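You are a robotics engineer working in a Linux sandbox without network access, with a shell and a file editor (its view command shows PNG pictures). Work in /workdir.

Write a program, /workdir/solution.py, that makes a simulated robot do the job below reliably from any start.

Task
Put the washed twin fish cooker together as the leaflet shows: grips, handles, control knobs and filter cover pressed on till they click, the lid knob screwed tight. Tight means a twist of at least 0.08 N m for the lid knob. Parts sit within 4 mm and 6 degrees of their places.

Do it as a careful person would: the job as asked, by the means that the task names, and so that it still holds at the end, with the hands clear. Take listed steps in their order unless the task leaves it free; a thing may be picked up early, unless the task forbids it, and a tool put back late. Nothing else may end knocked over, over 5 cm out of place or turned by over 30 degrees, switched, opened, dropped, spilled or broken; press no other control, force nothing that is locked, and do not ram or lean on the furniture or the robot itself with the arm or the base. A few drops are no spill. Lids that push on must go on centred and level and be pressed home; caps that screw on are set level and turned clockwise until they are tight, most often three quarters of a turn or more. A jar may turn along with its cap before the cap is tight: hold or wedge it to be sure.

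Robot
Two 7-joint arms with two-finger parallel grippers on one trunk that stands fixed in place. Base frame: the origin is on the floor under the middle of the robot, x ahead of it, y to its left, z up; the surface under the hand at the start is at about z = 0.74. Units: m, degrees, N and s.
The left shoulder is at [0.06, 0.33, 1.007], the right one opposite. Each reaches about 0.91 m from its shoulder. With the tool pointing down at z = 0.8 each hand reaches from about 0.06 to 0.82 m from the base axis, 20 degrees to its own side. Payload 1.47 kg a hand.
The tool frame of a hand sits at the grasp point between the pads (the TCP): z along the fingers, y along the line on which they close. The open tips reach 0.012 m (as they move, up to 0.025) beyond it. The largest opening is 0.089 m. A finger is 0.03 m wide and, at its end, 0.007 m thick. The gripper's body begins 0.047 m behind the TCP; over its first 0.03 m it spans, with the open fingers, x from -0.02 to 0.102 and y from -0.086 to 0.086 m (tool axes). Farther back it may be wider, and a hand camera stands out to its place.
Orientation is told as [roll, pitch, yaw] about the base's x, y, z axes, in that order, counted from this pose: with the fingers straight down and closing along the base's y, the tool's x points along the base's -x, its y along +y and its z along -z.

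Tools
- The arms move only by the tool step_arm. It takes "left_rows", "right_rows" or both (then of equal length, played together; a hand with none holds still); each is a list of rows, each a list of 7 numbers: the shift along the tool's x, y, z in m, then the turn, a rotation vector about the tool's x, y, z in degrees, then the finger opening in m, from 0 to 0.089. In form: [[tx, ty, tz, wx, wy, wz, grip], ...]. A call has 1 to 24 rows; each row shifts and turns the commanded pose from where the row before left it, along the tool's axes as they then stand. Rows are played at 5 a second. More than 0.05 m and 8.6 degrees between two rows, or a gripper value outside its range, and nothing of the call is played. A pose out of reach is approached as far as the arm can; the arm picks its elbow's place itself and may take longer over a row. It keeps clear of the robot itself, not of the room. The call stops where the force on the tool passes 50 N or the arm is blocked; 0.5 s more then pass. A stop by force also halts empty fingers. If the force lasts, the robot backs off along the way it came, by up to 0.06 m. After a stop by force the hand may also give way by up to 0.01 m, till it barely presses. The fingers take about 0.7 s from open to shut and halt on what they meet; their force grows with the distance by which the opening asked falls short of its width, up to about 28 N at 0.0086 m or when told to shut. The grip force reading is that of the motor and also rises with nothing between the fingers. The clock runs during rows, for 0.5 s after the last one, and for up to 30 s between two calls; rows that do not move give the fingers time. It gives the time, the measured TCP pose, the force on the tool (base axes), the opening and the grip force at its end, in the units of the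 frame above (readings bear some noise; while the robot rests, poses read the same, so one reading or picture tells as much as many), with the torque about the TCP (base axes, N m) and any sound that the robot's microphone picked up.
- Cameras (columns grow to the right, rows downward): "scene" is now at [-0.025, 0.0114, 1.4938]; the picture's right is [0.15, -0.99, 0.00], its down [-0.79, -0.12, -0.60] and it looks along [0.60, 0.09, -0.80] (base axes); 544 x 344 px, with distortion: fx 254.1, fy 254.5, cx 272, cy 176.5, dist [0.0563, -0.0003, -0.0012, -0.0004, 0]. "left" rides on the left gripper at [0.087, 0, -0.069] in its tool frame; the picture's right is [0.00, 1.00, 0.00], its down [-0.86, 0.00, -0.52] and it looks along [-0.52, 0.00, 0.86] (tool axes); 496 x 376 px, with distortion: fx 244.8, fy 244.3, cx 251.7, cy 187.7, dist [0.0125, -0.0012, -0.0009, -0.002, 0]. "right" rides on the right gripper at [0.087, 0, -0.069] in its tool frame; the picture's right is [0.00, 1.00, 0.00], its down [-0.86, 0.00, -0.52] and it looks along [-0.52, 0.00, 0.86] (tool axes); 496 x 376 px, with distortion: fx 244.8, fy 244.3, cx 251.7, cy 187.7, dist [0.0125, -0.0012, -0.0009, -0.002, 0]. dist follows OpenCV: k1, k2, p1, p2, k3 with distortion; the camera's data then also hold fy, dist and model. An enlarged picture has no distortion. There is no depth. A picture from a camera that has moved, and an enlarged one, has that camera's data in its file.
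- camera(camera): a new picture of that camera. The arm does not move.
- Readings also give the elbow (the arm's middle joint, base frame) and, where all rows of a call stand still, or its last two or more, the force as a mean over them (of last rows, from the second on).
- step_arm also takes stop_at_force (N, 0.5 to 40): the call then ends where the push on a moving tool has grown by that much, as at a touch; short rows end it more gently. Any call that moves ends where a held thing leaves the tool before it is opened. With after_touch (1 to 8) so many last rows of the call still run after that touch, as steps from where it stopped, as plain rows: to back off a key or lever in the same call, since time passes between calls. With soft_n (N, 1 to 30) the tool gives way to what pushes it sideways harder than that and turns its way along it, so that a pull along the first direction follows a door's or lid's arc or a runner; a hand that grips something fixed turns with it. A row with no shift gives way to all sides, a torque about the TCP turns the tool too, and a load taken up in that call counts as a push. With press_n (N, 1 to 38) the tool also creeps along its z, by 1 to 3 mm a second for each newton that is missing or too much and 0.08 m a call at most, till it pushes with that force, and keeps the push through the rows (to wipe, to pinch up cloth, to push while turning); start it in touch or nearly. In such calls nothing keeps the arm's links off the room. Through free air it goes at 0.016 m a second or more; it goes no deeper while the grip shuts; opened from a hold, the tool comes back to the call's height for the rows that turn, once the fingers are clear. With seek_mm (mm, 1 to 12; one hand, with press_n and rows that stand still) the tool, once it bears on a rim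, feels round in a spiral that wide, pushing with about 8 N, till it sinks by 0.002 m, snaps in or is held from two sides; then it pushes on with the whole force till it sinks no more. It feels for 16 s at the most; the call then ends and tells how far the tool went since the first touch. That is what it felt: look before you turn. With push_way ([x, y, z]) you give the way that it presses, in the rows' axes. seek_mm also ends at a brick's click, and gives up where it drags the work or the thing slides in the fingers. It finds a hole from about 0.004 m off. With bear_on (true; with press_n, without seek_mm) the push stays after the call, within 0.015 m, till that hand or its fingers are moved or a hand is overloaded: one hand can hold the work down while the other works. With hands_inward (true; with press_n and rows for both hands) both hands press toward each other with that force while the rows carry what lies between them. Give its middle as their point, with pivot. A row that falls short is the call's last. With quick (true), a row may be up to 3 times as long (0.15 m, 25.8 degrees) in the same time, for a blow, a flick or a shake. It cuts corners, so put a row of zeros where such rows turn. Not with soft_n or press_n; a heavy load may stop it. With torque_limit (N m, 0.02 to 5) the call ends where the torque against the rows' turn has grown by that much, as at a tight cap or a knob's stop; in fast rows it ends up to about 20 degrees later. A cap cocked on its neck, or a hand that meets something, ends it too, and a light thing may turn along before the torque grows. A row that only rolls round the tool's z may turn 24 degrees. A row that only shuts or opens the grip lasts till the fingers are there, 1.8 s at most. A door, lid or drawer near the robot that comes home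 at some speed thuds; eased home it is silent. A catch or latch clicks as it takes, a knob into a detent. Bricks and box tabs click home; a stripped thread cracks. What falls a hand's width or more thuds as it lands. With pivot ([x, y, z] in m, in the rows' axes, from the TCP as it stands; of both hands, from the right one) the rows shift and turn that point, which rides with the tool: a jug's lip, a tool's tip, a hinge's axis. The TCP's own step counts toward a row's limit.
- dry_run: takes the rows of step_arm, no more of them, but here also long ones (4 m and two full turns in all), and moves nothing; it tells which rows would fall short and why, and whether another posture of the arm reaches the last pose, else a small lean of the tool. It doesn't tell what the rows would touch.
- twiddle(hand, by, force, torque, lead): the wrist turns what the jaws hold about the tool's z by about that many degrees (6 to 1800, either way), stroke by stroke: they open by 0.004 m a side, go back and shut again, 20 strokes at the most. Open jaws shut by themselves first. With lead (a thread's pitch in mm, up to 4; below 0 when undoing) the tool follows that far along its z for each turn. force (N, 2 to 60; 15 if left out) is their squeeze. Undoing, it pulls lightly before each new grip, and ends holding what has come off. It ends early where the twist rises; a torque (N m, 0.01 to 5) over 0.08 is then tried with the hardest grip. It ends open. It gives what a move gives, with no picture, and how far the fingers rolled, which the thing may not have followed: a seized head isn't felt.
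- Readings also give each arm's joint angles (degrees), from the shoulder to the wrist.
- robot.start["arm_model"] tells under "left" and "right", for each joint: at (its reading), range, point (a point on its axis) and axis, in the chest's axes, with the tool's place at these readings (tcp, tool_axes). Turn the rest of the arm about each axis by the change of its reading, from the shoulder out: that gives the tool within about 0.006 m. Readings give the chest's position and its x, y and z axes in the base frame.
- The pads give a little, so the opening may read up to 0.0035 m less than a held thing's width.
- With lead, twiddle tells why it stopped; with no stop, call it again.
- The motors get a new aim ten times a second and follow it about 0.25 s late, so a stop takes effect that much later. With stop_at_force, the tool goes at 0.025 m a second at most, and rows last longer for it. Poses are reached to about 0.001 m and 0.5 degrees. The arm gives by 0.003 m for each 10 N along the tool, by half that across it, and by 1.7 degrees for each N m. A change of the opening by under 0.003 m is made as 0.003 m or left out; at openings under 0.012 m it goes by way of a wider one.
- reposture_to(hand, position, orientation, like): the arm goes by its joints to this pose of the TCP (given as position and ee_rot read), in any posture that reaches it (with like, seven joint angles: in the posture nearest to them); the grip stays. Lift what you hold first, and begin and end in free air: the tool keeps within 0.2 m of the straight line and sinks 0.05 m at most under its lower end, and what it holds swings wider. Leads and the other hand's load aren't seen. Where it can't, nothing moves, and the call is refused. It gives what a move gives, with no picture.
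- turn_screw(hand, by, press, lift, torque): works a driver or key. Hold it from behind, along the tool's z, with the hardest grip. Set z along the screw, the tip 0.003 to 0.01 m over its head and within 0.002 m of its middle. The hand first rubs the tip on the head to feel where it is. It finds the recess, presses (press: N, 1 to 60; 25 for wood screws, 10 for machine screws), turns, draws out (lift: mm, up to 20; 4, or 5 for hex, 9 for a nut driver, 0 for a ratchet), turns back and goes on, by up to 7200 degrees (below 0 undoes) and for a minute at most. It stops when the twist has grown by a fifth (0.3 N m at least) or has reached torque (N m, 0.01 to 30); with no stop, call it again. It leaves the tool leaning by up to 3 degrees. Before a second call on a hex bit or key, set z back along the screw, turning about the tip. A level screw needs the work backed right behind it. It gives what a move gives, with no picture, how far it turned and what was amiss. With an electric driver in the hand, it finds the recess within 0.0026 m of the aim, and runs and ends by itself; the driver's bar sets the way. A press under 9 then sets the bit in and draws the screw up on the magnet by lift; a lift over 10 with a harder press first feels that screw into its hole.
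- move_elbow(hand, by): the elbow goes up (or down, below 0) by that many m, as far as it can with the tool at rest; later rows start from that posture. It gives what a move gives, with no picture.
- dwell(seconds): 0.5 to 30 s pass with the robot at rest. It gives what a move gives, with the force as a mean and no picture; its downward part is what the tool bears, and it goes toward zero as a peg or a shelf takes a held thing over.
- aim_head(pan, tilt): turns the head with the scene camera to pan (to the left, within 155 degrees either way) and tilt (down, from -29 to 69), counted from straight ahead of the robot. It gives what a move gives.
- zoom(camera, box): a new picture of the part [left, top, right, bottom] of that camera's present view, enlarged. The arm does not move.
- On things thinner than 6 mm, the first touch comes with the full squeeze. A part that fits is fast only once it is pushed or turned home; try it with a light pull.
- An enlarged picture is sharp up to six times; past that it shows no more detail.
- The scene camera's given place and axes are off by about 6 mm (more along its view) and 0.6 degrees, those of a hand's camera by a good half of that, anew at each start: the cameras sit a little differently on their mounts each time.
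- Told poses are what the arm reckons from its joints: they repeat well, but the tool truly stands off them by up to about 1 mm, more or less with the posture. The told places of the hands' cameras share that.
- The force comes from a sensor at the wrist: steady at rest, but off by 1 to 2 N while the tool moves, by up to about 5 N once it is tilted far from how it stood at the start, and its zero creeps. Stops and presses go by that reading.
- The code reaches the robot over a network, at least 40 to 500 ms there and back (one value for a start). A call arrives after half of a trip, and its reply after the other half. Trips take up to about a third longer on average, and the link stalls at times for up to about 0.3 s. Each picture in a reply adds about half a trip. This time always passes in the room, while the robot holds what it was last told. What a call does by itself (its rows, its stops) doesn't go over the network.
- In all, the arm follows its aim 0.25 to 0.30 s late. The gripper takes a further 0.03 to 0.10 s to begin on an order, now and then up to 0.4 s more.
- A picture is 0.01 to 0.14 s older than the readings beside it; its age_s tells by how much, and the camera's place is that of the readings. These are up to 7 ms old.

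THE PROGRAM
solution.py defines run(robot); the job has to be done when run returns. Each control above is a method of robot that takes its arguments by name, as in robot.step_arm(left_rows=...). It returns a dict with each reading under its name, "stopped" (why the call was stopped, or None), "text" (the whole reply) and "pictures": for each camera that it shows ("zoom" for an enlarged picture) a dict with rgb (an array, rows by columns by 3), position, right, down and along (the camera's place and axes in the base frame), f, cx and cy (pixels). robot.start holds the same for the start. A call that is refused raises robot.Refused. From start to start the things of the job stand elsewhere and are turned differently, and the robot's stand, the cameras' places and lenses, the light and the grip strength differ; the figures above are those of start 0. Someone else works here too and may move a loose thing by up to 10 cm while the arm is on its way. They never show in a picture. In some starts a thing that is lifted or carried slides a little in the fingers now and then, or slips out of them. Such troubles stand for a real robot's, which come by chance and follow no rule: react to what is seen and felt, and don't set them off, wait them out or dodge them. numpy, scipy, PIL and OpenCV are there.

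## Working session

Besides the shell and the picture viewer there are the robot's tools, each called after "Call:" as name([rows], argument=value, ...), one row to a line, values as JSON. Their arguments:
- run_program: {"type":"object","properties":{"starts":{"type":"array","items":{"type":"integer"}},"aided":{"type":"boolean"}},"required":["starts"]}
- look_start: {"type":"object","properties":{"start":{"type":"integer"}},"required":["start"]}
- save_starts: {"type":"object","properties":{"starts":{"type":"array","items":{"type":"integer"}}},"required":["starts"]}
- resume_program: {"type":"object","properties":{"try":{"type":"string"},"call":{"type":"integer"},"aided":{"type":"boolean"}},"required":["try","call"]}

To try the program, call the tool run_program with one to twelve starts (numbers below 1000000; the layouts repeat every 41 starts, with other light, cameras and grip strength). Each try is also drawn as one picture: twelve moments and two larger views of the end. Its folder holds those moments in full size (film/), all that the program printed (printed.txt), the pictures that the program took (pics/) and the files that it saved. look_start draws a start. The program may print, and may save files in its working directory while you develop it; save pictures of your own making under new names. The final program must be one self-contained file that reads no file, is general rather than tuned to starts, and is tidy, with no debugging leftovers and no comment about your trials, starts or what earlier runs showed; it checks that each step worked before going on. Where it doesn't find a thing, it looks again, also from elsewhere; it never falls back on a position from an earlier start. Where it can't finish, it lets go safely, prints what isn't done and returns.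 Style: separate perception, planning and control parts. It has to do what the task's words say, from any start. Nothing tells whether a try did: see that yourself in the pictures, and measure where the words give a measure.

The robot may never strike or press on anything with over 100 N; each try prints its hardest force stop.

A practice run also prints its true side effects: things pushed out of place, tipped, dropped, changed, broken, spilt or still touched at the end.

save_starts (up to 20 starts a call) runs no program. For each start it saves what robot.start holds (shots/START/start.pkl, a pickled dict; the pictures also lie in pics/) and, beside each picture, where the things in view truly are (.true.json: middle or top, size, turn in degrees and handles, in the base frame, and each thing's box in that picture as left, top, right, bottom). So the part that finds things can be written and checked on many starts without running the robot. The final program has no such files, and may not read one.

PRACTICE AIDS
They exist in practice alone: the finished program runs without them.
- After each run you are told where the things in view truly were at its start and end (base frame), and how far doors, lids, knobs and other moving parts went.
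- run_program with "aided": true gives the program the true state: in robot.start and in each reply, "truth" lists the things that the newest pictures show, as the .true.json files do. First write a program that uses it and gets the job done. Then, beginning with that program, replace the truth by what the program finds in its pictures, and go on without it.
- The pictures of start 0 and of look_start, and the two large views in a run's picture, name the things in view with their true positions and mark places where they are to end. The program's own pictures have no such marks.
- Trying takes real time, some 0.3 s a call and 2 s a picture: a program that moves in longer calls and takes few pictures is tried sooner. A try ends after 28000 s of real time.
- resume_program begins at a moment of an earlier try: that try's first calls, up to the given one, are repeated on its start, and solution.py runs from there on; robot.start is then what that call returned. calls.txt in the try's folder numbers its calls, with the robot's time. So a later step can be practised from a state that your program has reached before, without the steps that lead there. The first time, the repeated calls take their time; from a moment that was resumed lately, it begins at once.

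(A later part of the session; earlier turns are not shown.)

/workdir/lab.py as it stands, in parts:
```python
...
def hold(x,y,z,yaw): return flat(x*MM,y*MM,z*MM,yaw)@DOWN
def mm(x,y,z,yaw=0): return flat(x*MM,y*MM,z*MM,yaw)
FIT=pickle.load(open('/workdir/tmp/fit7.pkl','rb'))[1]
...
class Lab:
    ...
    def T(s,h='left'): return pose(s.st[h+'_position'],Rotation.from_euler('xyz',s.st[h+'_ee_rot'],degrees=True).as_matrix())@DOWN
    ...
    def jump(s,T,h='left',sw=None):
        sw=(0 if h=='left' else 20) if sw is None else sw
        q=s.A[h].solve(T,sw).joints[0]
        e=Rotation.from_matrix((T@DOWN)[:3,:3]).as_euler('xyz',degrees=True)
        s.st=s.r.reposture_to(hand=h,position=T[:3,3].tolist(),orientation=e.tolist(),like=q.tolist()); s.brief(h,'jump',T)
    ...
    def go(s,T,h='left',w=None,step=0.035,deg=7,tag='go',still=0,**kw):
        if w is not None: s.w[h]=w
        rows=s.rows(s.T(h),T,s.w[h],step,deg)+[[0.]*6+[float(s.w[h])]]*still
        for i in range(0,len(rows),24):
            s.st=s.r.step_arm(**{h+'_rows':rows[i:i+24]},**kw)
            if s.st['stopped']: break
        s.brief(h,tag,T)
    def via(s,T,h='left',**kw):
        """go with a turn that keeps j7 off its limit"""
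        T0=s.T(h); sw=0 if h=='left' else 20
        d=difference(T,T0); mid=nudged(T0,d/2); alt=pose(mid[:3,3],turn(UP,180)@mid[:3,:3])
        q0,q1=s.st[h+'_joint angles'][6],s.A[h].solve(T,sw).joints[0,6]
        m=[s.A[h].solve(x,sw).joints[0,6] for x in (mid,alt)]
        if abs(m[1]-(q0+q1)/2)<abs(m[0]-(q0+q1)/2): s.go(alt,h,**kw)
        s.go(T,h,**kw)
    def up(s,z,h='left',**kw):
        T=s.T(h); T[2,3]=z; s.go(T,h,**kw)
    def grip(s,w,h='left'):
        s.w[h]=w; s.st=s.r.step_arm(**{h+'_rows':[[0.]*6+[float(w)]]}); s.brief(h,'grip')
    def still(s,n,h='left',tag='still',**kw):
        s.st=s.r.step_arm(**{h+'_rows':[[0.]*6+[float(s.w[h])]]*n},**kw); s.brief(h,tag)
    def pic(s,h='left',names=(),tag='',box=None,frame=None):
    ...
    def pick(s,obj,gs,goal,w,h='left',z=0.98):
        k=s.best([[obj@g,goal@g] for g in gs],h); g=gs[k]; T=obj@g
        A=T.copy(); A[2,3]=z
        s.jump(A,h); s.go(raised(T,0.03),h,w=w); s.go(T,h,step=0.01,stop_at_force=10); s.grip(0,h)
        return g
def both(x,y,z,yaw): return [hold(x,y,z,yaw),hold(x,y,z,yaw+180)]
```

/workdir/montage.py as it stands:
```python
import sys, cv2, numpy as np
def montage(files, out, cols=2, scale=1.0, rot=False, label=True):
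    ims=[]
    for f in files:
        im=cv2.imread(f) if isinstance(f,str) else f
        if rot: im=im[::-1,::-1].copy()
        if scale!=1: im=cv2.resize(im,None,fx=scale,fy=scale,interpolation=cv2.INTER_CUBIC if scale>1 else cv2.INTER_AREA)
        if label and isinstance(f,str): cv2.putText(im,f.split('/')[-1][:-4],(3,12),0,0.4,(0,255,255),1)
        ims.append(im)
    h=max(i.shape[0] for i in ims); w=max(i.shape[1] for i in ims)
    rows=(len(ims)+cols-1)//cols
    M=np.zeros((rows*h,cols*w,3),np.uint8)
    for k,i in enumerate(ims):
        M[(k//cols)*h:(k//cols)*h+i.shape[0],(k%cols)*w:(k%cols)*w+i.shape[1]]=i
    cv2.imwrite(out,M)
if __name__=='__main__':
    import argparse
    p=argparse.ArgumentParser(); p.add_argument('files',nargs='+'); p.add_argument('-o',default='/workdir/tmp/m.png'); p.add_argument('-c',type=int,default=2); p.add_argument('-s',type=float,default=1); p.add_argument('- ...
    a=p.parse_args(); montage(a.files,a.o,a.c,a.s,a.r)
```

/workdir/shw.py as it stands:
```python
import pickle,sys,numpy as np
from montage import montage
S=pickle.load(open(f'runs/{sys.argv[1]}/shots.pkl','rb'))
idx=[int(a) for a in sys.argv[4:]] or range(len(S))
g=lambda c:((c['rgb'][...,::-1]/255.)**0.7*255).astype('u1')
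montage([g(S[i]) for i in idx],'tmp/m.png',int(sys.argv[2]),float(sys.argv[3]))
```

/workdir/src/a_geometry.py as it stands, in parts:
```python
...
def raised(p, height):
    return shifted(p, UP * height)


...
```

View /workdir/tmp/m.png

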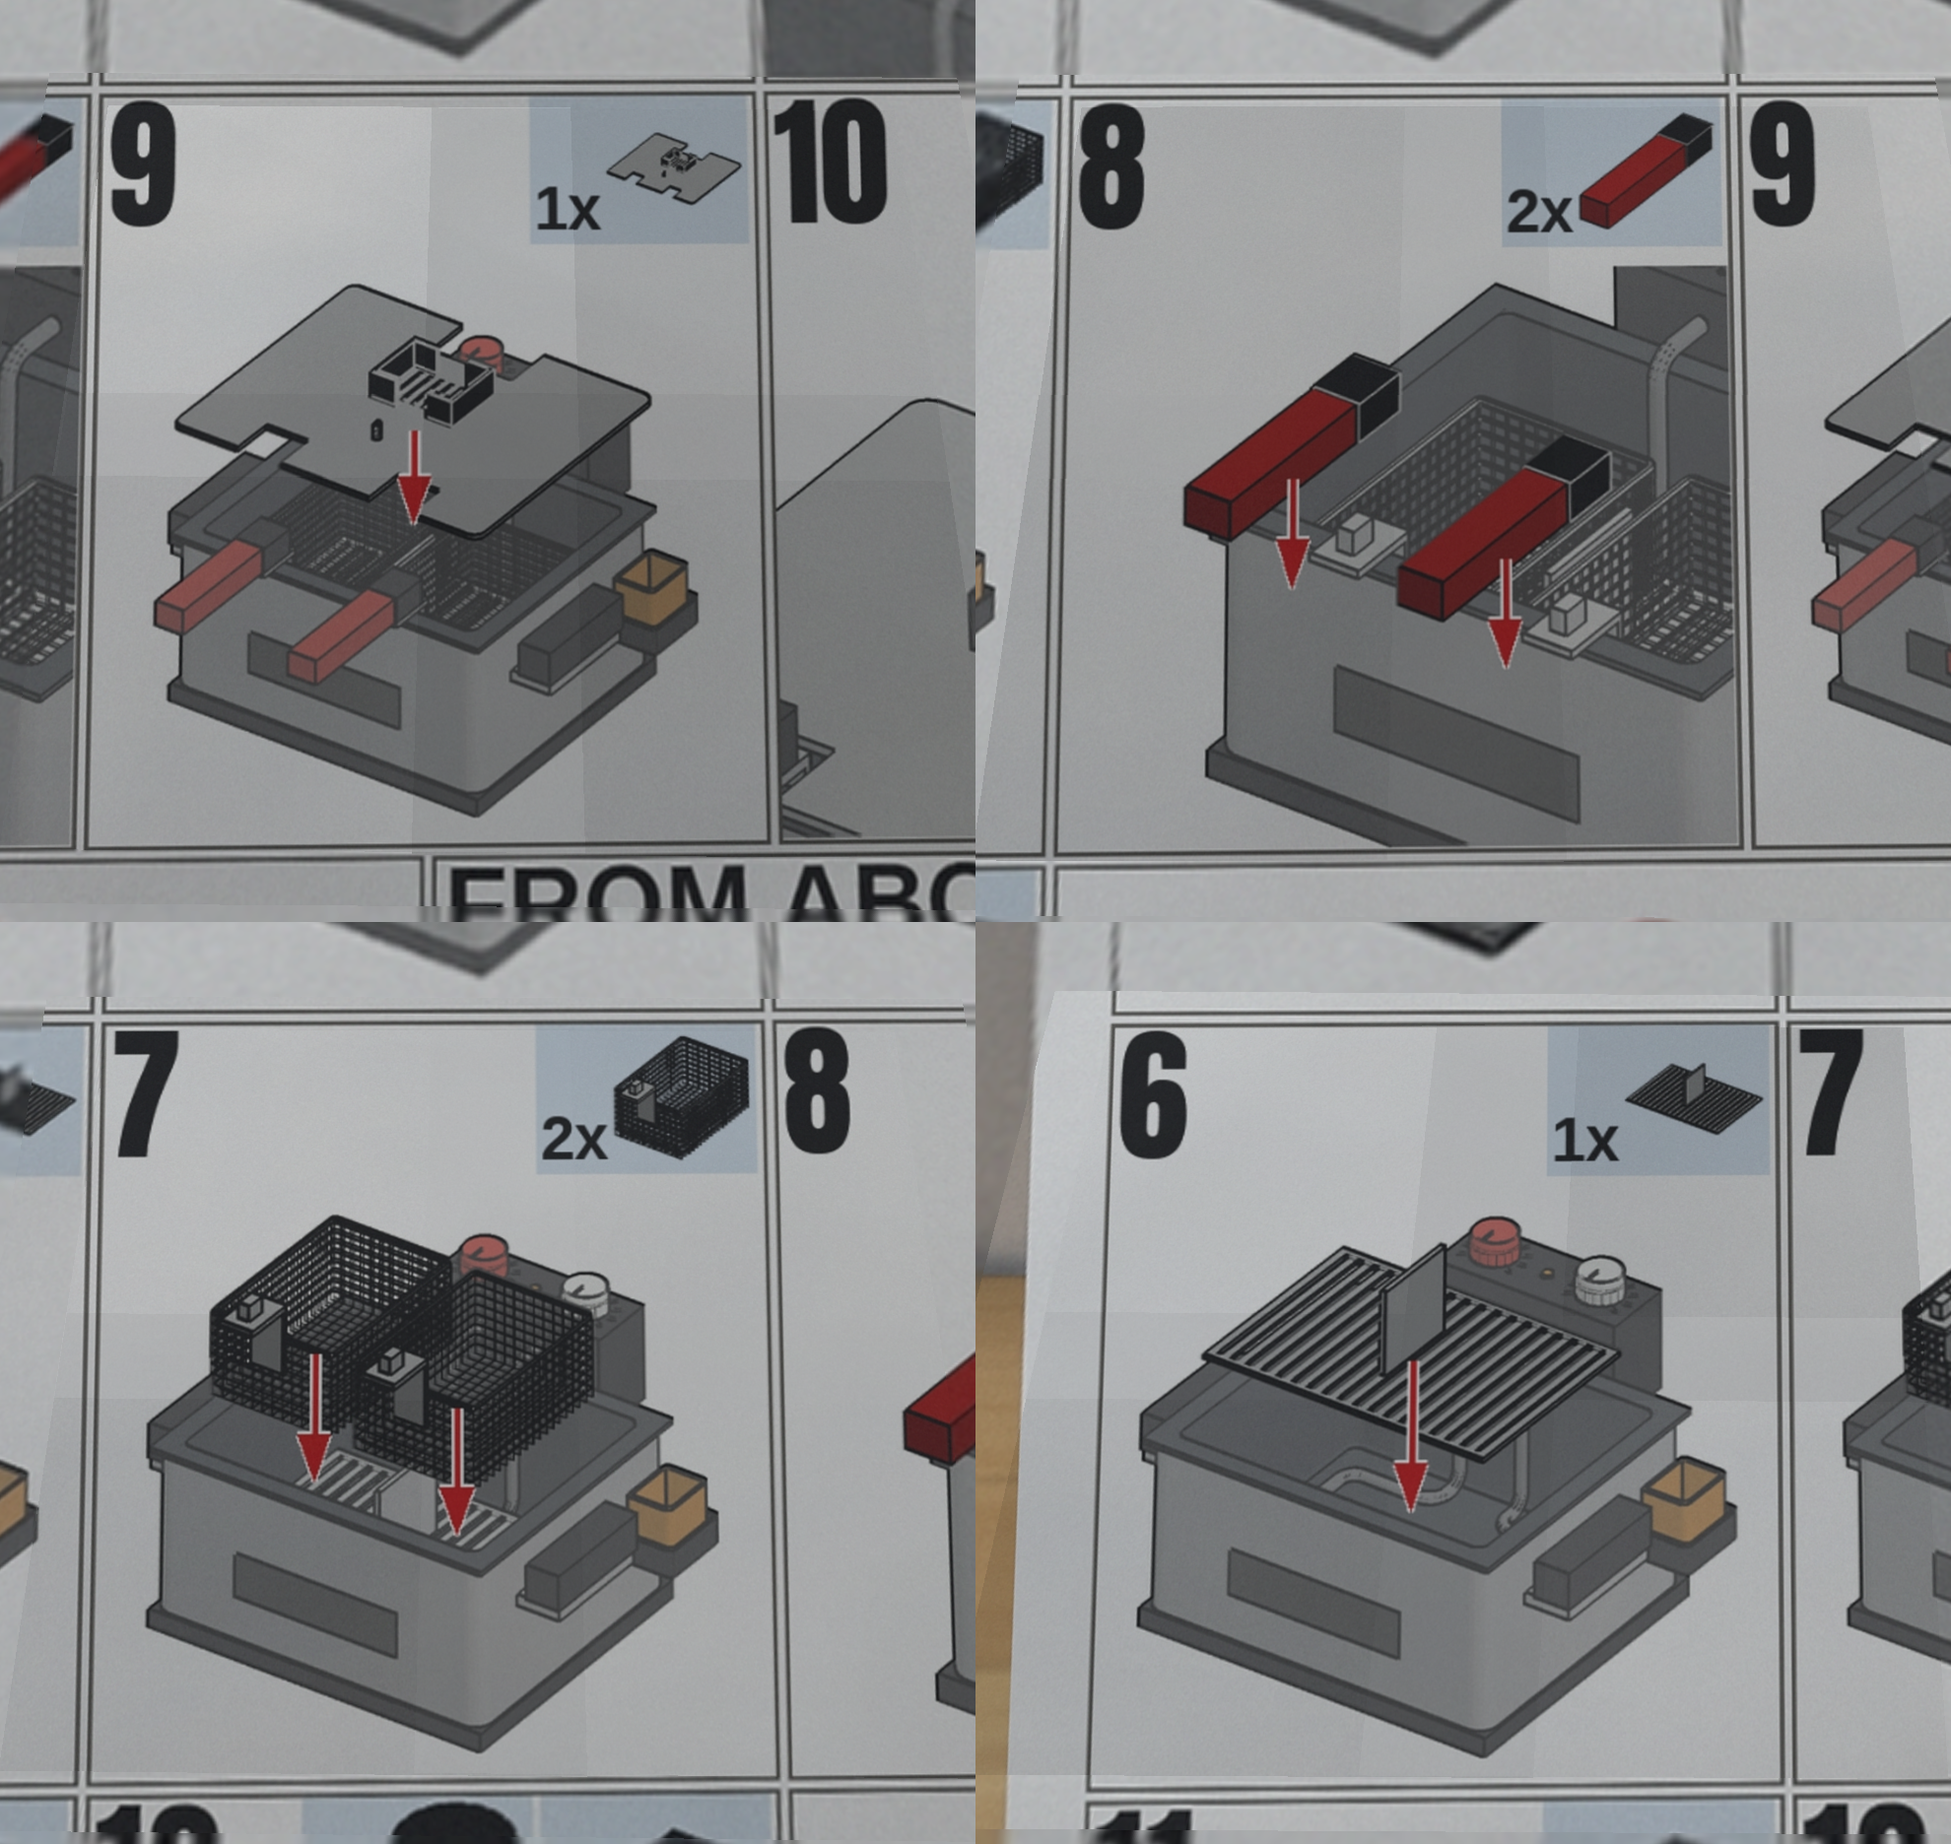

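View /workdir/tmp/m2.png

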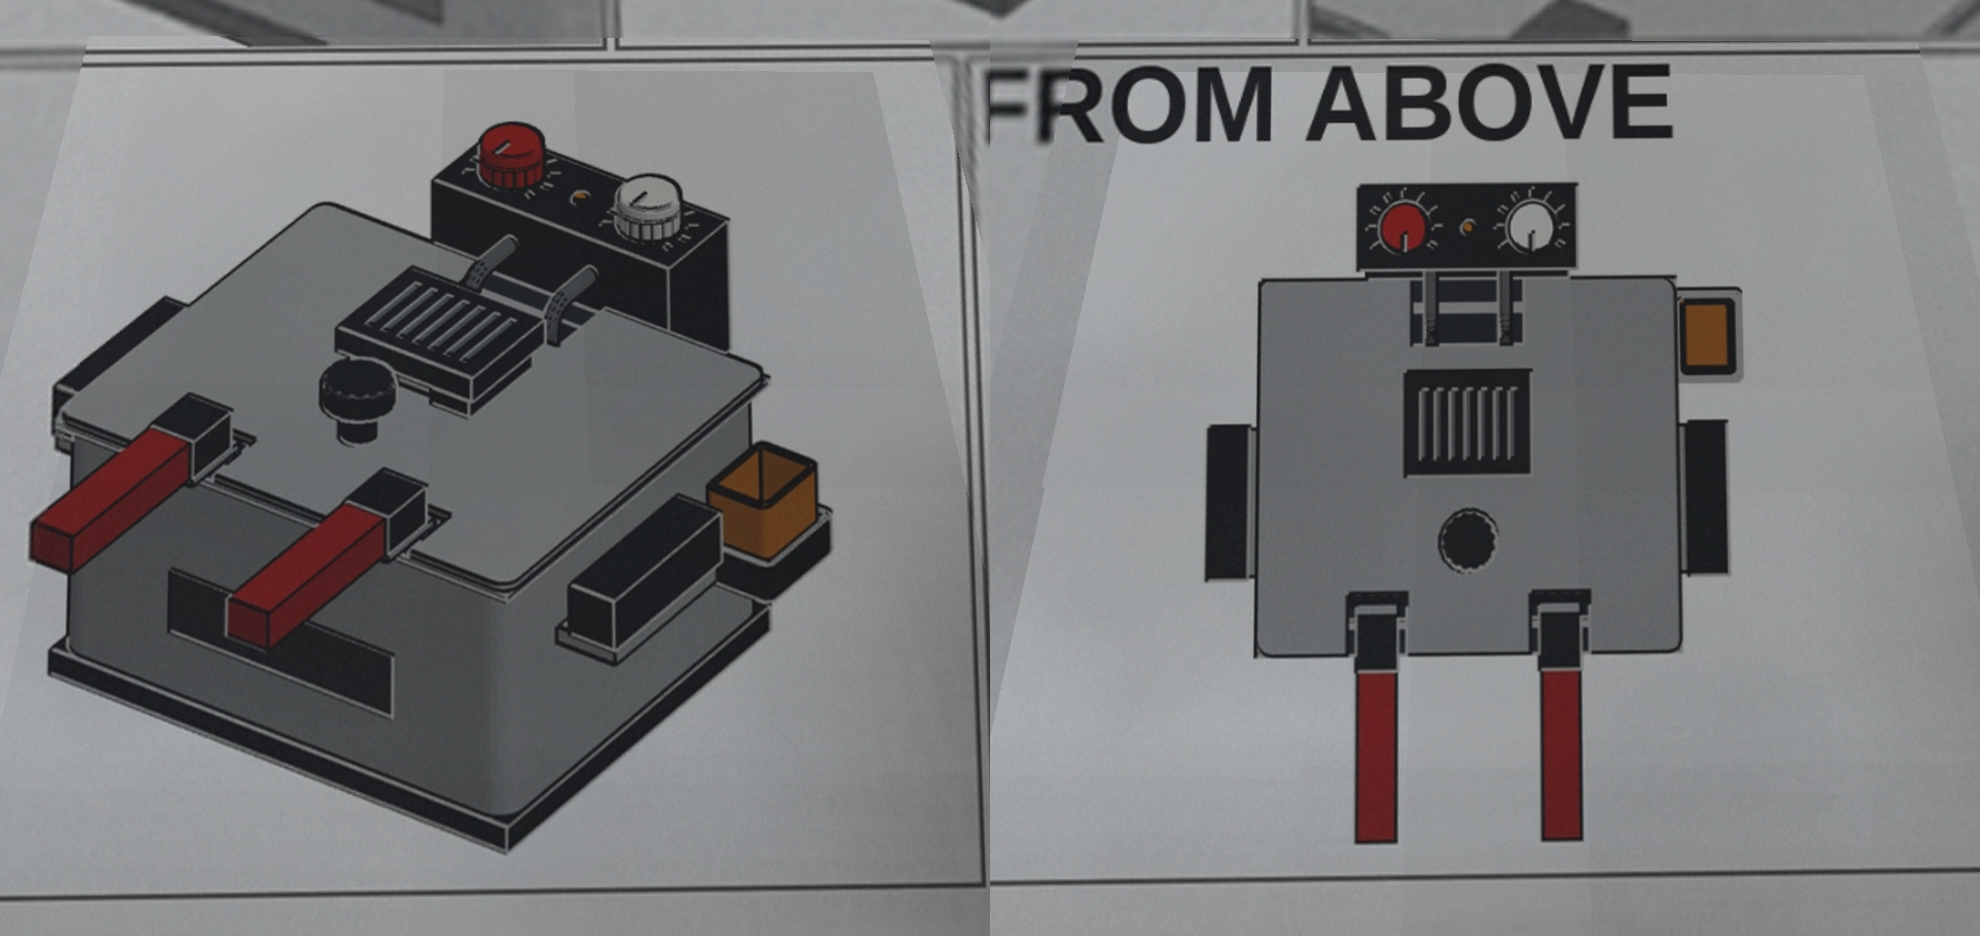

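```bash
cd /workdir && python3 - <<'E'
import cv2,numpy as np
from montage import montage
def line(im,p,q):
    # refine a dark line by column/row minima
    p,q=np.array(p,float),np.array(q,float); d=(q-p)/np.linalg.norm(q-p); n=np.array([-d[1],d[0]]); pts=[]
    g=cv2.GaussianBlur(im.mean(2).astype('f4'),(0,0),1)
    for t in np.linspace(0.08,0.92,30):
        c=p+t*(q-p); s=np.arange(-5,5.01,0.25); P=(c+s[:,None]*n).astype('f4'); v=cv2.remap(g,P[None,:,0],P[None,:,1],cv2.INTER_LINEAR)[0]; pts.append(c+s[v.argmin()]*n)
    vx,vy,x,y=cv2.fitLine(np.array(pts,'f4'),cv2.DIST_L1,0,0.01,0.01).ravel(); return np.cross([x,y,1],[x+vx,y+vy,1])
out=[]
for k,C in ((3,[(140,104),(813,106),(826,879),(114,875)]),(2,[(106,103),(773,102),(791,868),(88,874)])):
    im=cv2.imread(f'tmp/panel{k}.png'); Ls=[line(im,C[i],C[(i+1)%4]) for i in range(4)]
    C=np.array([(lambda h:h[:2]/h[2])(np.cross(Ls[i-1],Ls[i])) for i in range(4)],'f4')
    w=cv2.warpPerspective(im,cv2.getPerspectiveTransform(C,np.array([(0,0),(1000,0),(1000,1100),(0,1100)],'f4')),(1000,1100),flags=cv2.INTER_CUBIC)
    w=np.clip(w*1.5,0,255).astype('u1')[250:1100]
    cv2.imwrite(f'tmp/p{k}r.png',w)
    g=w.mean(2)
    # silhouette extremes
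    def ext(y0,y1,side,x0,x1):
        sub=g[y0:y1,x0:x1]<110; xs=np.flatnonzero(sub.any(0)); return x0+(xs[0] if side<0 else xs[-1])
    out.append(w)
    if k==3: print('guard left',ext(200,245,-1,100,200),'guard right',ext(210,235,1,700,765),'flange right',ext(295,315,1,800,880),'flange left',ext(352,358,-1,30,100),'base left',ext(600,625,-1,30,100))
    red=(w[...,2].astype(int)-w[...,1]>90)
    red[:150]=0
    n,l,s,c=cv2.connectedComponentsWithStats(red.astype('u1')); print(k,[(c[i].round(1),s[i,4]) for i in range(1,n) if s[i,4]>500])
montage(out,'tmp/m.png',2,0.9)
E
```

```text
guard left 147 guard right 764 flange right 857 flange left 59 base left 64
3 [(array([458. , 376.4]), np.int32(2993))]
2 [(array([323. , 352.9]), np.int32(2459)), (array([533.4, 433.4]), np.int32(2525))]
```

View /workdir/tmp/m.png

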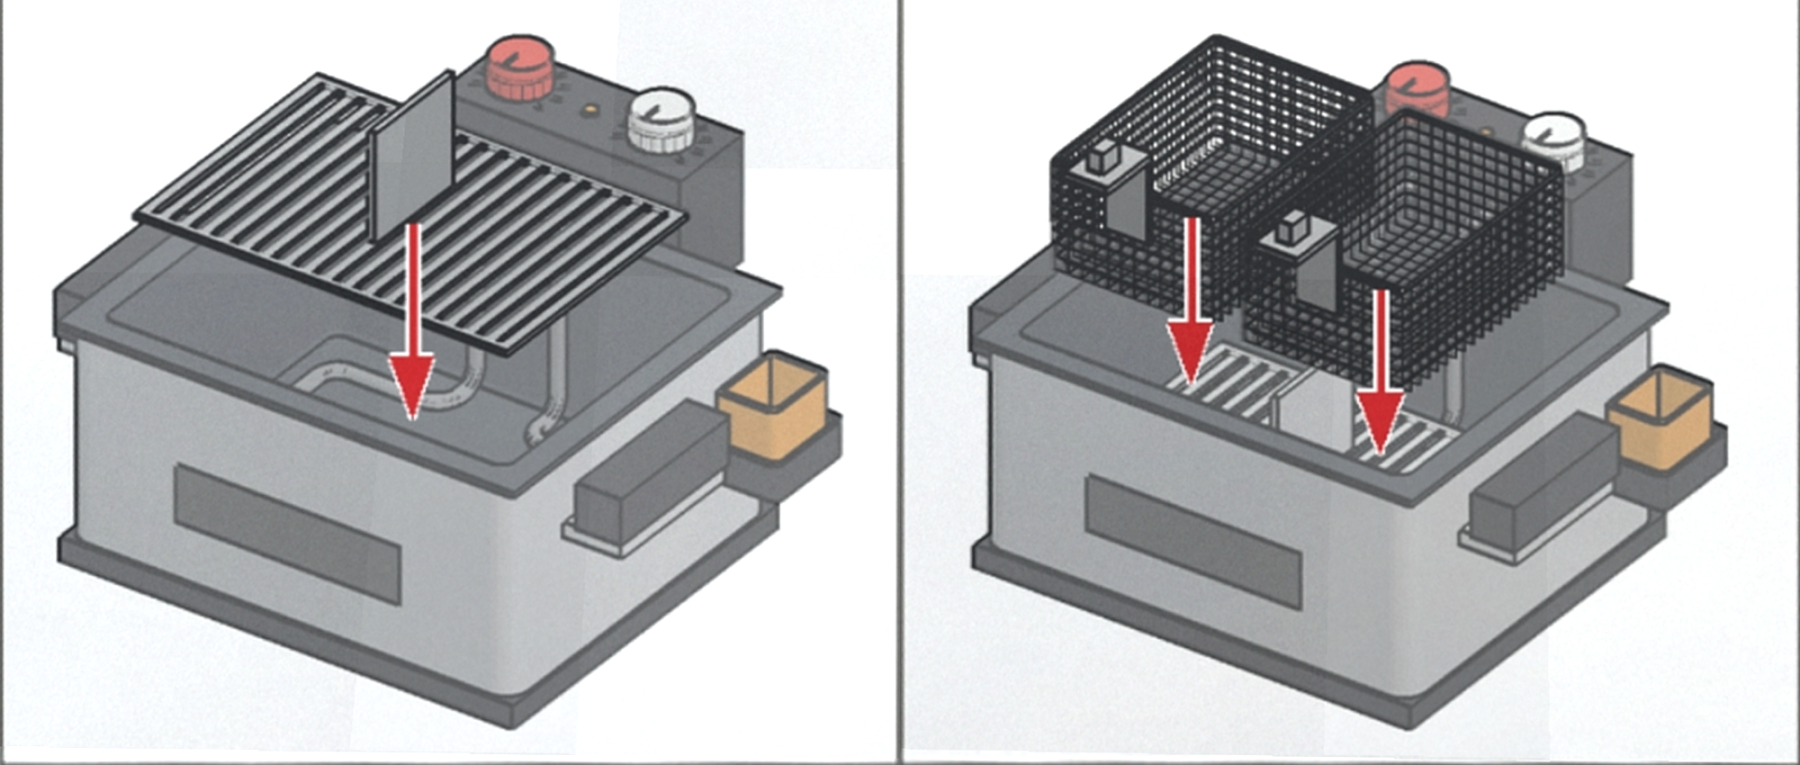

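```bash
cd /workdir
grep -n "reposture" runs/014_start0/calls.txt | head -8
cat > solution.py <<'E'
import sys; sys.path.insert(0,'/workdir')
from lab import *
def put(L,goal,g,names,H,above=0.02,z=0.98,presses=(),w=0.05,stop=4,h='left'):
    L.up(z,h); L.pic(h,names=names[:1]); T=goal@g; A=T.copy(); A[2,3]=z
    L.via(A,h,still=1); L.go(raised(T,above+0.004),h,step=0.02,still=2,stop_at_force=10); L.go(raised(T,above),h,still=2); L.pic(h,names=names[:1],frame=H)
    L.go(raised(T,-0.01),h,step=0.003,stop_at_force=stop); L.pic(h,names=names[:1],frame=H)
    for n in presses:
        L.still(4,h,press_n=n,tag=f'press {n}')
        if 'heard' in L.st['text']: break
    L.grip(w,h); L.up(z,h); L.pic(h,names=names,frame=H)
def run(robot):
    L=Lab(robot); H=FIT['housing']@mm(0.5,-0.5,0,0.3)
    goal=H@mm(38,133.5,160)
    g=L.pick(FIT['knob'],both(0,0,29,0)+both(0,0,29,90),goal,0.05)
    put(L,goal,g,['white timer','heater'],H,0.015,1.0,(6,10,14,18,22),0.045)
    # basket out of the way
    spot=mm(520,620,748,98)
    g=L.pick(FIT['basket'],both(0,-64,88.5,90),spot,0.045)
    put(L,spot,g,['basket'],None,0.01,0.95,(),0.045)
    # guard
    st=mm(330,90,740,173+90)
    g=L.pick(FIT['guard'],both(0,0,60,90),st,0.04,'right',0.95)
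    put(L,st,g,['guard'],None,0.01,0.96,(),0.04,h='right')
    L.jump(hold(550,-250,1100,-170),'right')
    goal=H@mm(0,-5,46)
    g=L.pick(st,both(0,0,66,90),goal,0.04)
    put(L,goal,g,['guard'],H,0.01,1.02,(),0.02)
    goal=H@mm(-53,-8.3,49)
    g=L.pick(spot,both(0,-64,88.5,90),goal,0.045)
    put(L,goal,g,['basket','guard'],H,0.01,1.02,(),0.04)
    goal=H@mm(53,-8.3,49)
    g=L.pick(mm(339,-268,748,0)@mm(0,18,0),both(0,-64,88.5,90),goal,0.045,z=0.9)
    put(L,goal,g,['basket','guard'],H,0.01,1.0,(),0.04)
E
```

```text
1:1 3.5 s reposture_to
2:2 8.8 s reposture_to
3:3 11.4 s reposture_to
23:23 47.1 s reposture_to
54:54 92.0 s reposture_to
75:75 128.9 s reposture_to
76:76 133.6 s reposture_to
```

Call:
resume_program(try="014_start0", call=75, aided=true)

```text
start 0: the program ran to its end; ended at 310 s after 97 calls; force stops 0; side effects: none; picture: runs/015_start0/film.png
truly, at the start (base frame, m): fish cooker housing middle [0.631, 0.26, 0.802], turned -82.0 degrees; enamel oil pot middle [0.592, 0.857, 0.798], turned -174.0 degrees; heater unit middle [0.524, 0.561, 0.817], turned -92.0 degrees; element guard middle [0.53, -0.365, 0.778], turned 173.0 degrees; small fry basket middle [0.358, 0.142, 0.787], turned 98.0 degrees; small fry basket middle [0.339, -0.268, 0.795], turned 0.0 degrees; drip cup middle [0.344, 0.645, 0.768], turned -45.0 degrees; fish cooker lid middle [0.536, -0.055, 0.763], turned 0.0 degrees; grease filter middle [0.74, -0.13, 0.752], turned 0.0 degrees; charcoal filter middle [0.74, -0.2, 0.752], turned 0.0 degrees; red heat knob middle [0.284, 0.913, 0.755], turned -131.0 degrees; white timer knob middle [0.327, 0.796, 0.756], turned 178.0 degrees; basket handle middle [0.713, -0.013, 0.757], turned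 0.0 degrees; side grip middle [0.332, 0.593, 0.76], turned -92.0 degrees; basket handle middle [0.767, -0.013, 0.757], turned 0.0 degrees; side grip middle [0.342, 0.493, 0.76], turned -36.0 degrees
truly, at the end (base frame, m): fish cooker housing middle [0.631, 0.259, 0.802], turned -81.0 degrees; enamel oil pot middle [0.603, 0.262, 0.818], turned 98.0 degrees; heater unit middle [0.649, 0.269, 0.841], turned -81.0 degrees; element guard middle [0.599, 0.261, 0.816], turned -81.0 degrees; small fry basket middle [0.582, 0.311, 0.836], turned -82.0 degrees; small fry basket middle [0.585, 0.205, 0.836], turned -82.0 degrees; drip cup middle [0.344, 0.645, 0.768], turned -45.0 degrees; fish cooker lid middle [0.536, -0.055, 0.763], turned 0.0 degrees; grease filter middle [0.74, -0.13, 0.752], turned 0.0 degrees; charcoal filter middle [0.74, -0.2, 0.752], turned 0.0 degrees; white timer knob middle [0.741, 0.244, 0.909], turned -83.0 degrees; basket handle middle [0.713, -0.013, 0.757], turned 0.0 degrees; side grip middle [0.605, 0.119, 0.842], turned -81.0 degrees; basket handle middle [0.767, -0.013, 0.757], turned 0.0 degrees; side grip middle [0.342, 0.493, 0.76], turned -36.0 degrees; filter cover middle [0.74, -0.278, 0.754], turned 0.0 degrees
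.897] 0.0 tilt 0 [0.849, 0.944] 
   TRUTH basket handle [0.713, -0.013, 0.757] 0.0 tilt 0 [0.748, 0.766] 
   TRUTH basket handle [0.767, -0.013, 0.757] 0.0 tilt 0 [0.748, 0.766] 
297 go l [0.5415, 0.1981, 1.0008] F [0.0, 0.0, -0.8] M [0.0, 0.08, 0.0] w 0.024 28.1 err [ 1.4 -0.7  0.8] [ 0.3 -0.2 -0. ] []
303 go l [0.54, 0.1975, 0.8914] F [-0.3, 0.0, -0.6] M [0.0, 0.02, -0.01] w 0.024 27.8 err [-0.1 -1.3 -0.2] [-0.3 -0.2 -0. ] []
304 go l [0.5406, 0.1989, 0.8875] F [-0.1, 0.1, -0.7] M [-0.02, 0.06, -0.01] w 0.024 27.7 err [ 0.5  0.1 -0.1] [-0.2  0.  -0. ] []
   TRUTH small fry basket [0.582, 0.311, 0.836] -82.0 tilt 0 [0.789, 0.883] in frame [-51.7 -14.2  96. ] yaw -1
   TRUTH small fry basket [0.585, 0.205, 0.848] -82.0 tilt 1 [0.8, 0.896] in frame [ 53.6 -27.  108. ] yaw -1
   TRUTH basket handle [0.713, -0.013, 0.757] 0.0 tilt 0 [0.748, 0.766] in frame [288.2  67.4  17.1] yaw 81
   TRUTH basket handle [0.767, -0.013, 0.757] 0.0 tilt 0 [0.748, 0.766] in frame [296.2 120.8  17.2] yaw 81
307 go l [0.5406, 0.1987, 0.8751] F [0.1, -0.2, 0.4] M [0.03, -0.12, -0.02] w 0.024 27.8 err [ 0.5 -0.1  7.5] [ 0.2 -0.1 -0. ] ["stopped in row 8 (left hand): the force on the tool changed by as much as was asked; the commanded pose now lies on the row's line, as far along as the tool got"]
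   TRUTH small fry basket [0.582, 0.311, 0.836] -82.0 tilt 0 [0.789, 0.883] in frame [-51.7 -14.2  96. ] yaw -1
   TRUTH small fry basket [0.585, 0.205, 0.836] -82.0 tilt 0 [0.789, 0.883] in frame [ 53.6 -27.   96. ] yaw -1
   TRUTH basket handle [0.713, -0.013, 0.757] 0.0 tilt 0 [0.748, 0.766] in frame [288.2  67.4  17.1] yaw 81
   TRUTH basket handle [0.767, -0.013, 0.757] 0.0 tilt 0 [0.748, 0.766] in frame [296.2 120.8  17.2] yaw 81
308 grip l [0.5399, 0.1985, 0.8752] F [0.1, -0.1, 0.5] M [0.01, 0.02, -0.01] w 0.0405 0.0  []
310 go l [0.539, 0.1993, 1.0003] F [-0.1, -0.1, 0.6] M [0.02, -0.01, 0.0] w 0.0405 0.0 err [-0.9  0.8  0.3] [-0.1 -0.2  0. ] []
   TRUTH element guard [0.599, 0.261, 0.816] -81.0 tilt 0 [0.786, 0.846] in frame [ 0.3 -4.8 76. ] yaw 0
   TRUTH small fry basket [0.582, 0.311, 0.836] -82.0 tilt 0 [0.789, 0.883] in frame [-51.7 -14.2  96. ] yaw -1
   TRUTH small fry basket [0.585, 0.205, 0.836] -82.0 tilt 0 [0.789, 0.883] in frame [ 53.6 -27.   96. ] yaw -1
   TRUTH basket handle [0.713, -0.013, 0.757] 0.0 tilt 0 [0.748, 0.766] in frame [288.2  67.4  17.1] yaw 81
   TRUTH basket handle [0.767, -0.013, 0.757] 0.0 tilt 0 [0.748, 0.766] in frame [296.2 120.8  17.2] yaw 81
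```

```bash
cd /workdir && grep -v -E "handle" runs/015_start0/printed.txt | cut -c1-200 | sed -e 's/M \[[^]]*\]//' -e 's/np.float64//g' -e 's/the force on the tool changed.*//' | grep -E "TRUTH|press|stopped|grip|reach|j7" | sed -n 1,62p | cut -c1-140; python3 shw.py 015_start0 4 0.9 0 2 3 4 8 13 14 15 16 17 18 19
```

```text
j7 [106. 119. 164. 151.] slack [(0.015), (0.015), (0.015), (0.015)]
136 grip l [0.3267, 0.7969, 0.777] F [0.2, -0.1, 0.4]  w 0.03 27.7  []
   TRUTH white timer knob [0.326, 0.796, 0.98] 178.0 tilt 0 [0.971, 0.988] 
144 go l [0.7351, 0.251, 0.9986] F [0.2, 0.1, 0.2]  w 0.03 27.9 err [-6.4  6.8 -1.4] [ 0.  -0.1 -1.4] ['left hand out of reach, approached a
   TRUTH white timer knob [0.742, 0.244, 0.923] -83.0 tilt 0 [0.915, 0.932] in frame [ 38.2 134.  183.1] yaw -2
151 go l [0.7413, 0.2443, 0.9305] F [0.0, 0.1, 0.2]  w 0.03 27.5 err [-0.2  0.1 11.6] [-0. -0. -0.] ["stopped in row 9 (left hand): 
   TRUTH white timer knob [0.741, 0.244, 0.91] -83.0 tilt 0 [0.902, 0.919] in frame [ 38.1 133.  170.1] yaw -2
153 press 6 l [0.7413, 0.2443, 0.9304] F [-1.7, 0.5, 5.6]  w 0.03 28.0  []
155 press 10 l [0.7415, 0.2443, 0.9303] F [-4.0, 0.7, 10.3]  w 0.03 27.6  []
156 press 14 l [0.7415, 0.2443, 0.9302] F [-5.7, 0.8, 13.7]  w 0.03 27.7  []
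158 press 18 l [0.7415, 0.2443, 0.9301] F [-7.4, 1.2, 17.1]  w 0.03 27.8  []
159 press 22 l [0.7408, 0.2446, 0.9293] F [-11.4, 1.6, 21.7]  w 0.03 27.6  ['heard: snap']
161 grip l [0.7406, 0.2446, 0.9293] F [-0.3, 0.0, 0.3]  w 0.0447 0.0  []
   TRUTH heater unit [0.649, 0.269, 0.841] -81.0 tilt 0 [0.772, 0.91] in frame [ -0.2  45.8 101. ] yaw 0
   TRUTH white timer knob [0.741, 0.244, 0.909] -83.0 tilt 0 [0.9, 0.917] in frame [ 38.1 133.  169.1] yaw -2
j7 [ 36. 158.] slack [(0.117), (0.117)]
172 grip l [0.4035, 0.1486, 0.8289] F [-0.1, 0.3, 0.8]  w 0.024 27.8  []
   TRUTH small fry basket [0.358, 0.142, 0.908] 98.0 tilt 0 [0.86, 0.955] 
   TRUTH small fry basket [0.339, -0.268, 0.795] 0.0 tilt 0 [0.748, 0.842] 
   TRUTH small fry basket [0.534, 0.623, 0.826] 97.0 tilt 23 [0.748, 0.903] 
   TRUTH small fry basket [0.339, -0.268, 0.795] 0.0 tilt 0 [0.748, 0.842] 
188 go l [0.5833, 0.6291, 0.8361] F [-0.4, -0.3, 0.5]  w 0.024 27.6 err [-0.1  0.2  9.6] [-0.2 -0.1  0.3] ["stopped in row 7 (left hand): 
   TRUTH small fry basket [0.534, 0.622, 0.815] 97.0 tilt 23 [0.738, 0.892] 
   TRUTH small fry basket [0.339, -0.268, 0.795] 0.0 tilt 0 [0.748, 0.842] 
189 grip l [0.5833, 0.629, 0.8361] F [0.3, 0.2, 0.5]  w 0.0455 0.0  []
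   TRUTH small fry basket [0.526, 0.621, 0.795] 97.0 tilt 0 [0.748, 0.842] 
   TRUTH small fry basket [0.339, -0.268, 0.795] 0.0 tilt 0 [0.748, 0.842] 
j7 [136.  71.] slack [(0.218), (0.218)]
199 grip r [0.5302, -0.3646, 0.8085] F [-0.1, -0.4, 0.1]  w 0.004 25.6  []
   TRUTH element guard [0.53, -0.365, 0.93] 173.0 tilt 0 [0.899, 0.96] 
   TRUTH element guard [0.33, 0.09, 0.779] -97.0 tilt 0 [0.749, 0.81] 
216 go r [0.3303, 0.0903, 0.8086] F [-0.4, -0.5, -0.4]  w 0.004 26.3 err [ 0.3  0.3 18.6] [ 0.1  0.2 -0. ] ["stopped in row 4 (right hand): 
   TRUTH element guard [0.33, 0.09, 0.778] -97.0 tilt 0 [0.748, 0.809] 
218 grip r [0.3307, 0.0891, 0.8087] F [-0.2, -0.2, -0.1]  w 0.04 0.1  []
   TRUTH element guard [0.33, 0.091, 0.776] -97.0 tilt 3 [0.74, 0.813] 
j7 [164.  35.] slack [(0.173), (0.173)]
230 grip l [0.3308, 0.0897, 0.8074] F [0.7, -1.1, 3.0]  w 0.004 25.9  []
   TRUTH element guard [0.331, 0.088, 0.989] -97.0 tilt 0 [0.959, 1.019] 
   TRUTH element guard [0.598, 0.26, 0.832] -82.0 tilt 0 [0.802, 0.862] in frame [ 1.1 -6.  92. ] yaw -1
247 go l [0.5999, 0.2615, 0.8456] F [0.3, 0.0, 0.5]  w 0.004 25.9 err [1.1 0.3 3.6] [ 0.  -0.1  0.2] ["stopped in row 9 (left hand): 
   TRUTH element guard [0.6, 0.261, 0.816] -81.0 tilt 0 [0.786, 0.846] in frame [ 0.4 -3.8 76. ] yaw 0
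249 grip l [0.599, 0.2613, 0.8459] F [-0.2, 0.2, 0.6]  w 0.02 0.1  []
   TRUTH element guard [0.599, 0.261, 0.816] -81.0 tilt 0 [0.786, 0.846] in frame [ 0.3 -4.8 76. ] yaw 0
j7 [168. 158.] slack [(0.117), (0.117)]
260 grip l [0.5836, 0.6287, 0.837] F [0.4, 0.2, 0.5]  w 0.024 27.7  []
   TRUTH small fry basket [0.526, 0.621, 0.978] 98.0 tilt 0 [0.931, 1.025] 
   TRUTH small fry basket [0.339, -0.268, 0.795] 0.0 tilt 0 [0.748, 0.842] 
   TRUTH small fry basket [0.582, 0.312, 0.846] -82.0 tilt 0 [0.799, 0.894] in frame [-52.7 -14.1 106. ] yaw -1
   TRUTH small fry basket [0.339, -0.268, 0.795] 0.0 tilt 0 [0.748, 0.842] in frame [ 484.9 -340.3   54.8] yaw 81
280 go l [0.5249, 0.3033, 0.8776] F [0.6, 0.2, 0.7]  w 0.024 28.1 err [ 0.5 -0.4 10. ] [-0.1 -0.3  0.1] ["stopped in row 7 (left hand): 
   TRUTH small fry basket [0.582, 0.311, 0.836] -82.0 tilt 0 [0.789, 0.883] in frame [-51.7 -14.2  96. ] yaw -1
   TRUTH small fry basket [0.339, -0.268, 0.795] 0.0 tilt 0 [0.748, 0.842] in frame [ 484.9 -340.3   54.8] yaw 81
281 grip l [0.5249, 0.3033, 0.8775] F [0.0, -0.1, 0.5]  w 0.0393 0.1  []
   TRUTH element guard [0.599, 0.261, 0.816] -81.0 tilt 0 [0.786, 0.846] in frame [ 0.3 -4.8 76. ] yaw 0
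   TRUTH small fry basket [0.582, 0.311, 0.836] -82.0 tilt 0 [0.789, 0.883] in frame [-51.7 -14.2  96. ] yaw -1
   TRUTH small fry basket [0.339, -0.268, 0.795] 0.0 tilt 0 [0.748, 0.842] in frame [ 484.9 -340.3   54.8] yaw 81
j7 [156. 157.] slack [(0.018), (0.018)]
290 grip l [0.3387, -0.3136, 0.8342] F [-0.6, 0.2, 0.6]  w 0.024 28.0  []
292 go l [0.3387, -0.3117, 0.9354] F [0.0, 0.0, -1.2]  w 0.024 28.0 err [  0.    1.9 -64.6] [-0.1  0.1  0. ] ['left hand out of reach, appro
   TRUTH small fry basket [0.582, 0.311, 0.836] -82.0 tilt 0 [0.789, 0.883] 
   TRUTH small fry basket [0.339, -0.267, 0.897] 0.0 tilt 0 [0.849, 0.944] 
   TRUTH small fry basket [0.582, 0.311, 0.836] -82.0 tilt 0 [0.789, 0.883] in frame [-51.7 -14.2  96. ] yaw -1
```

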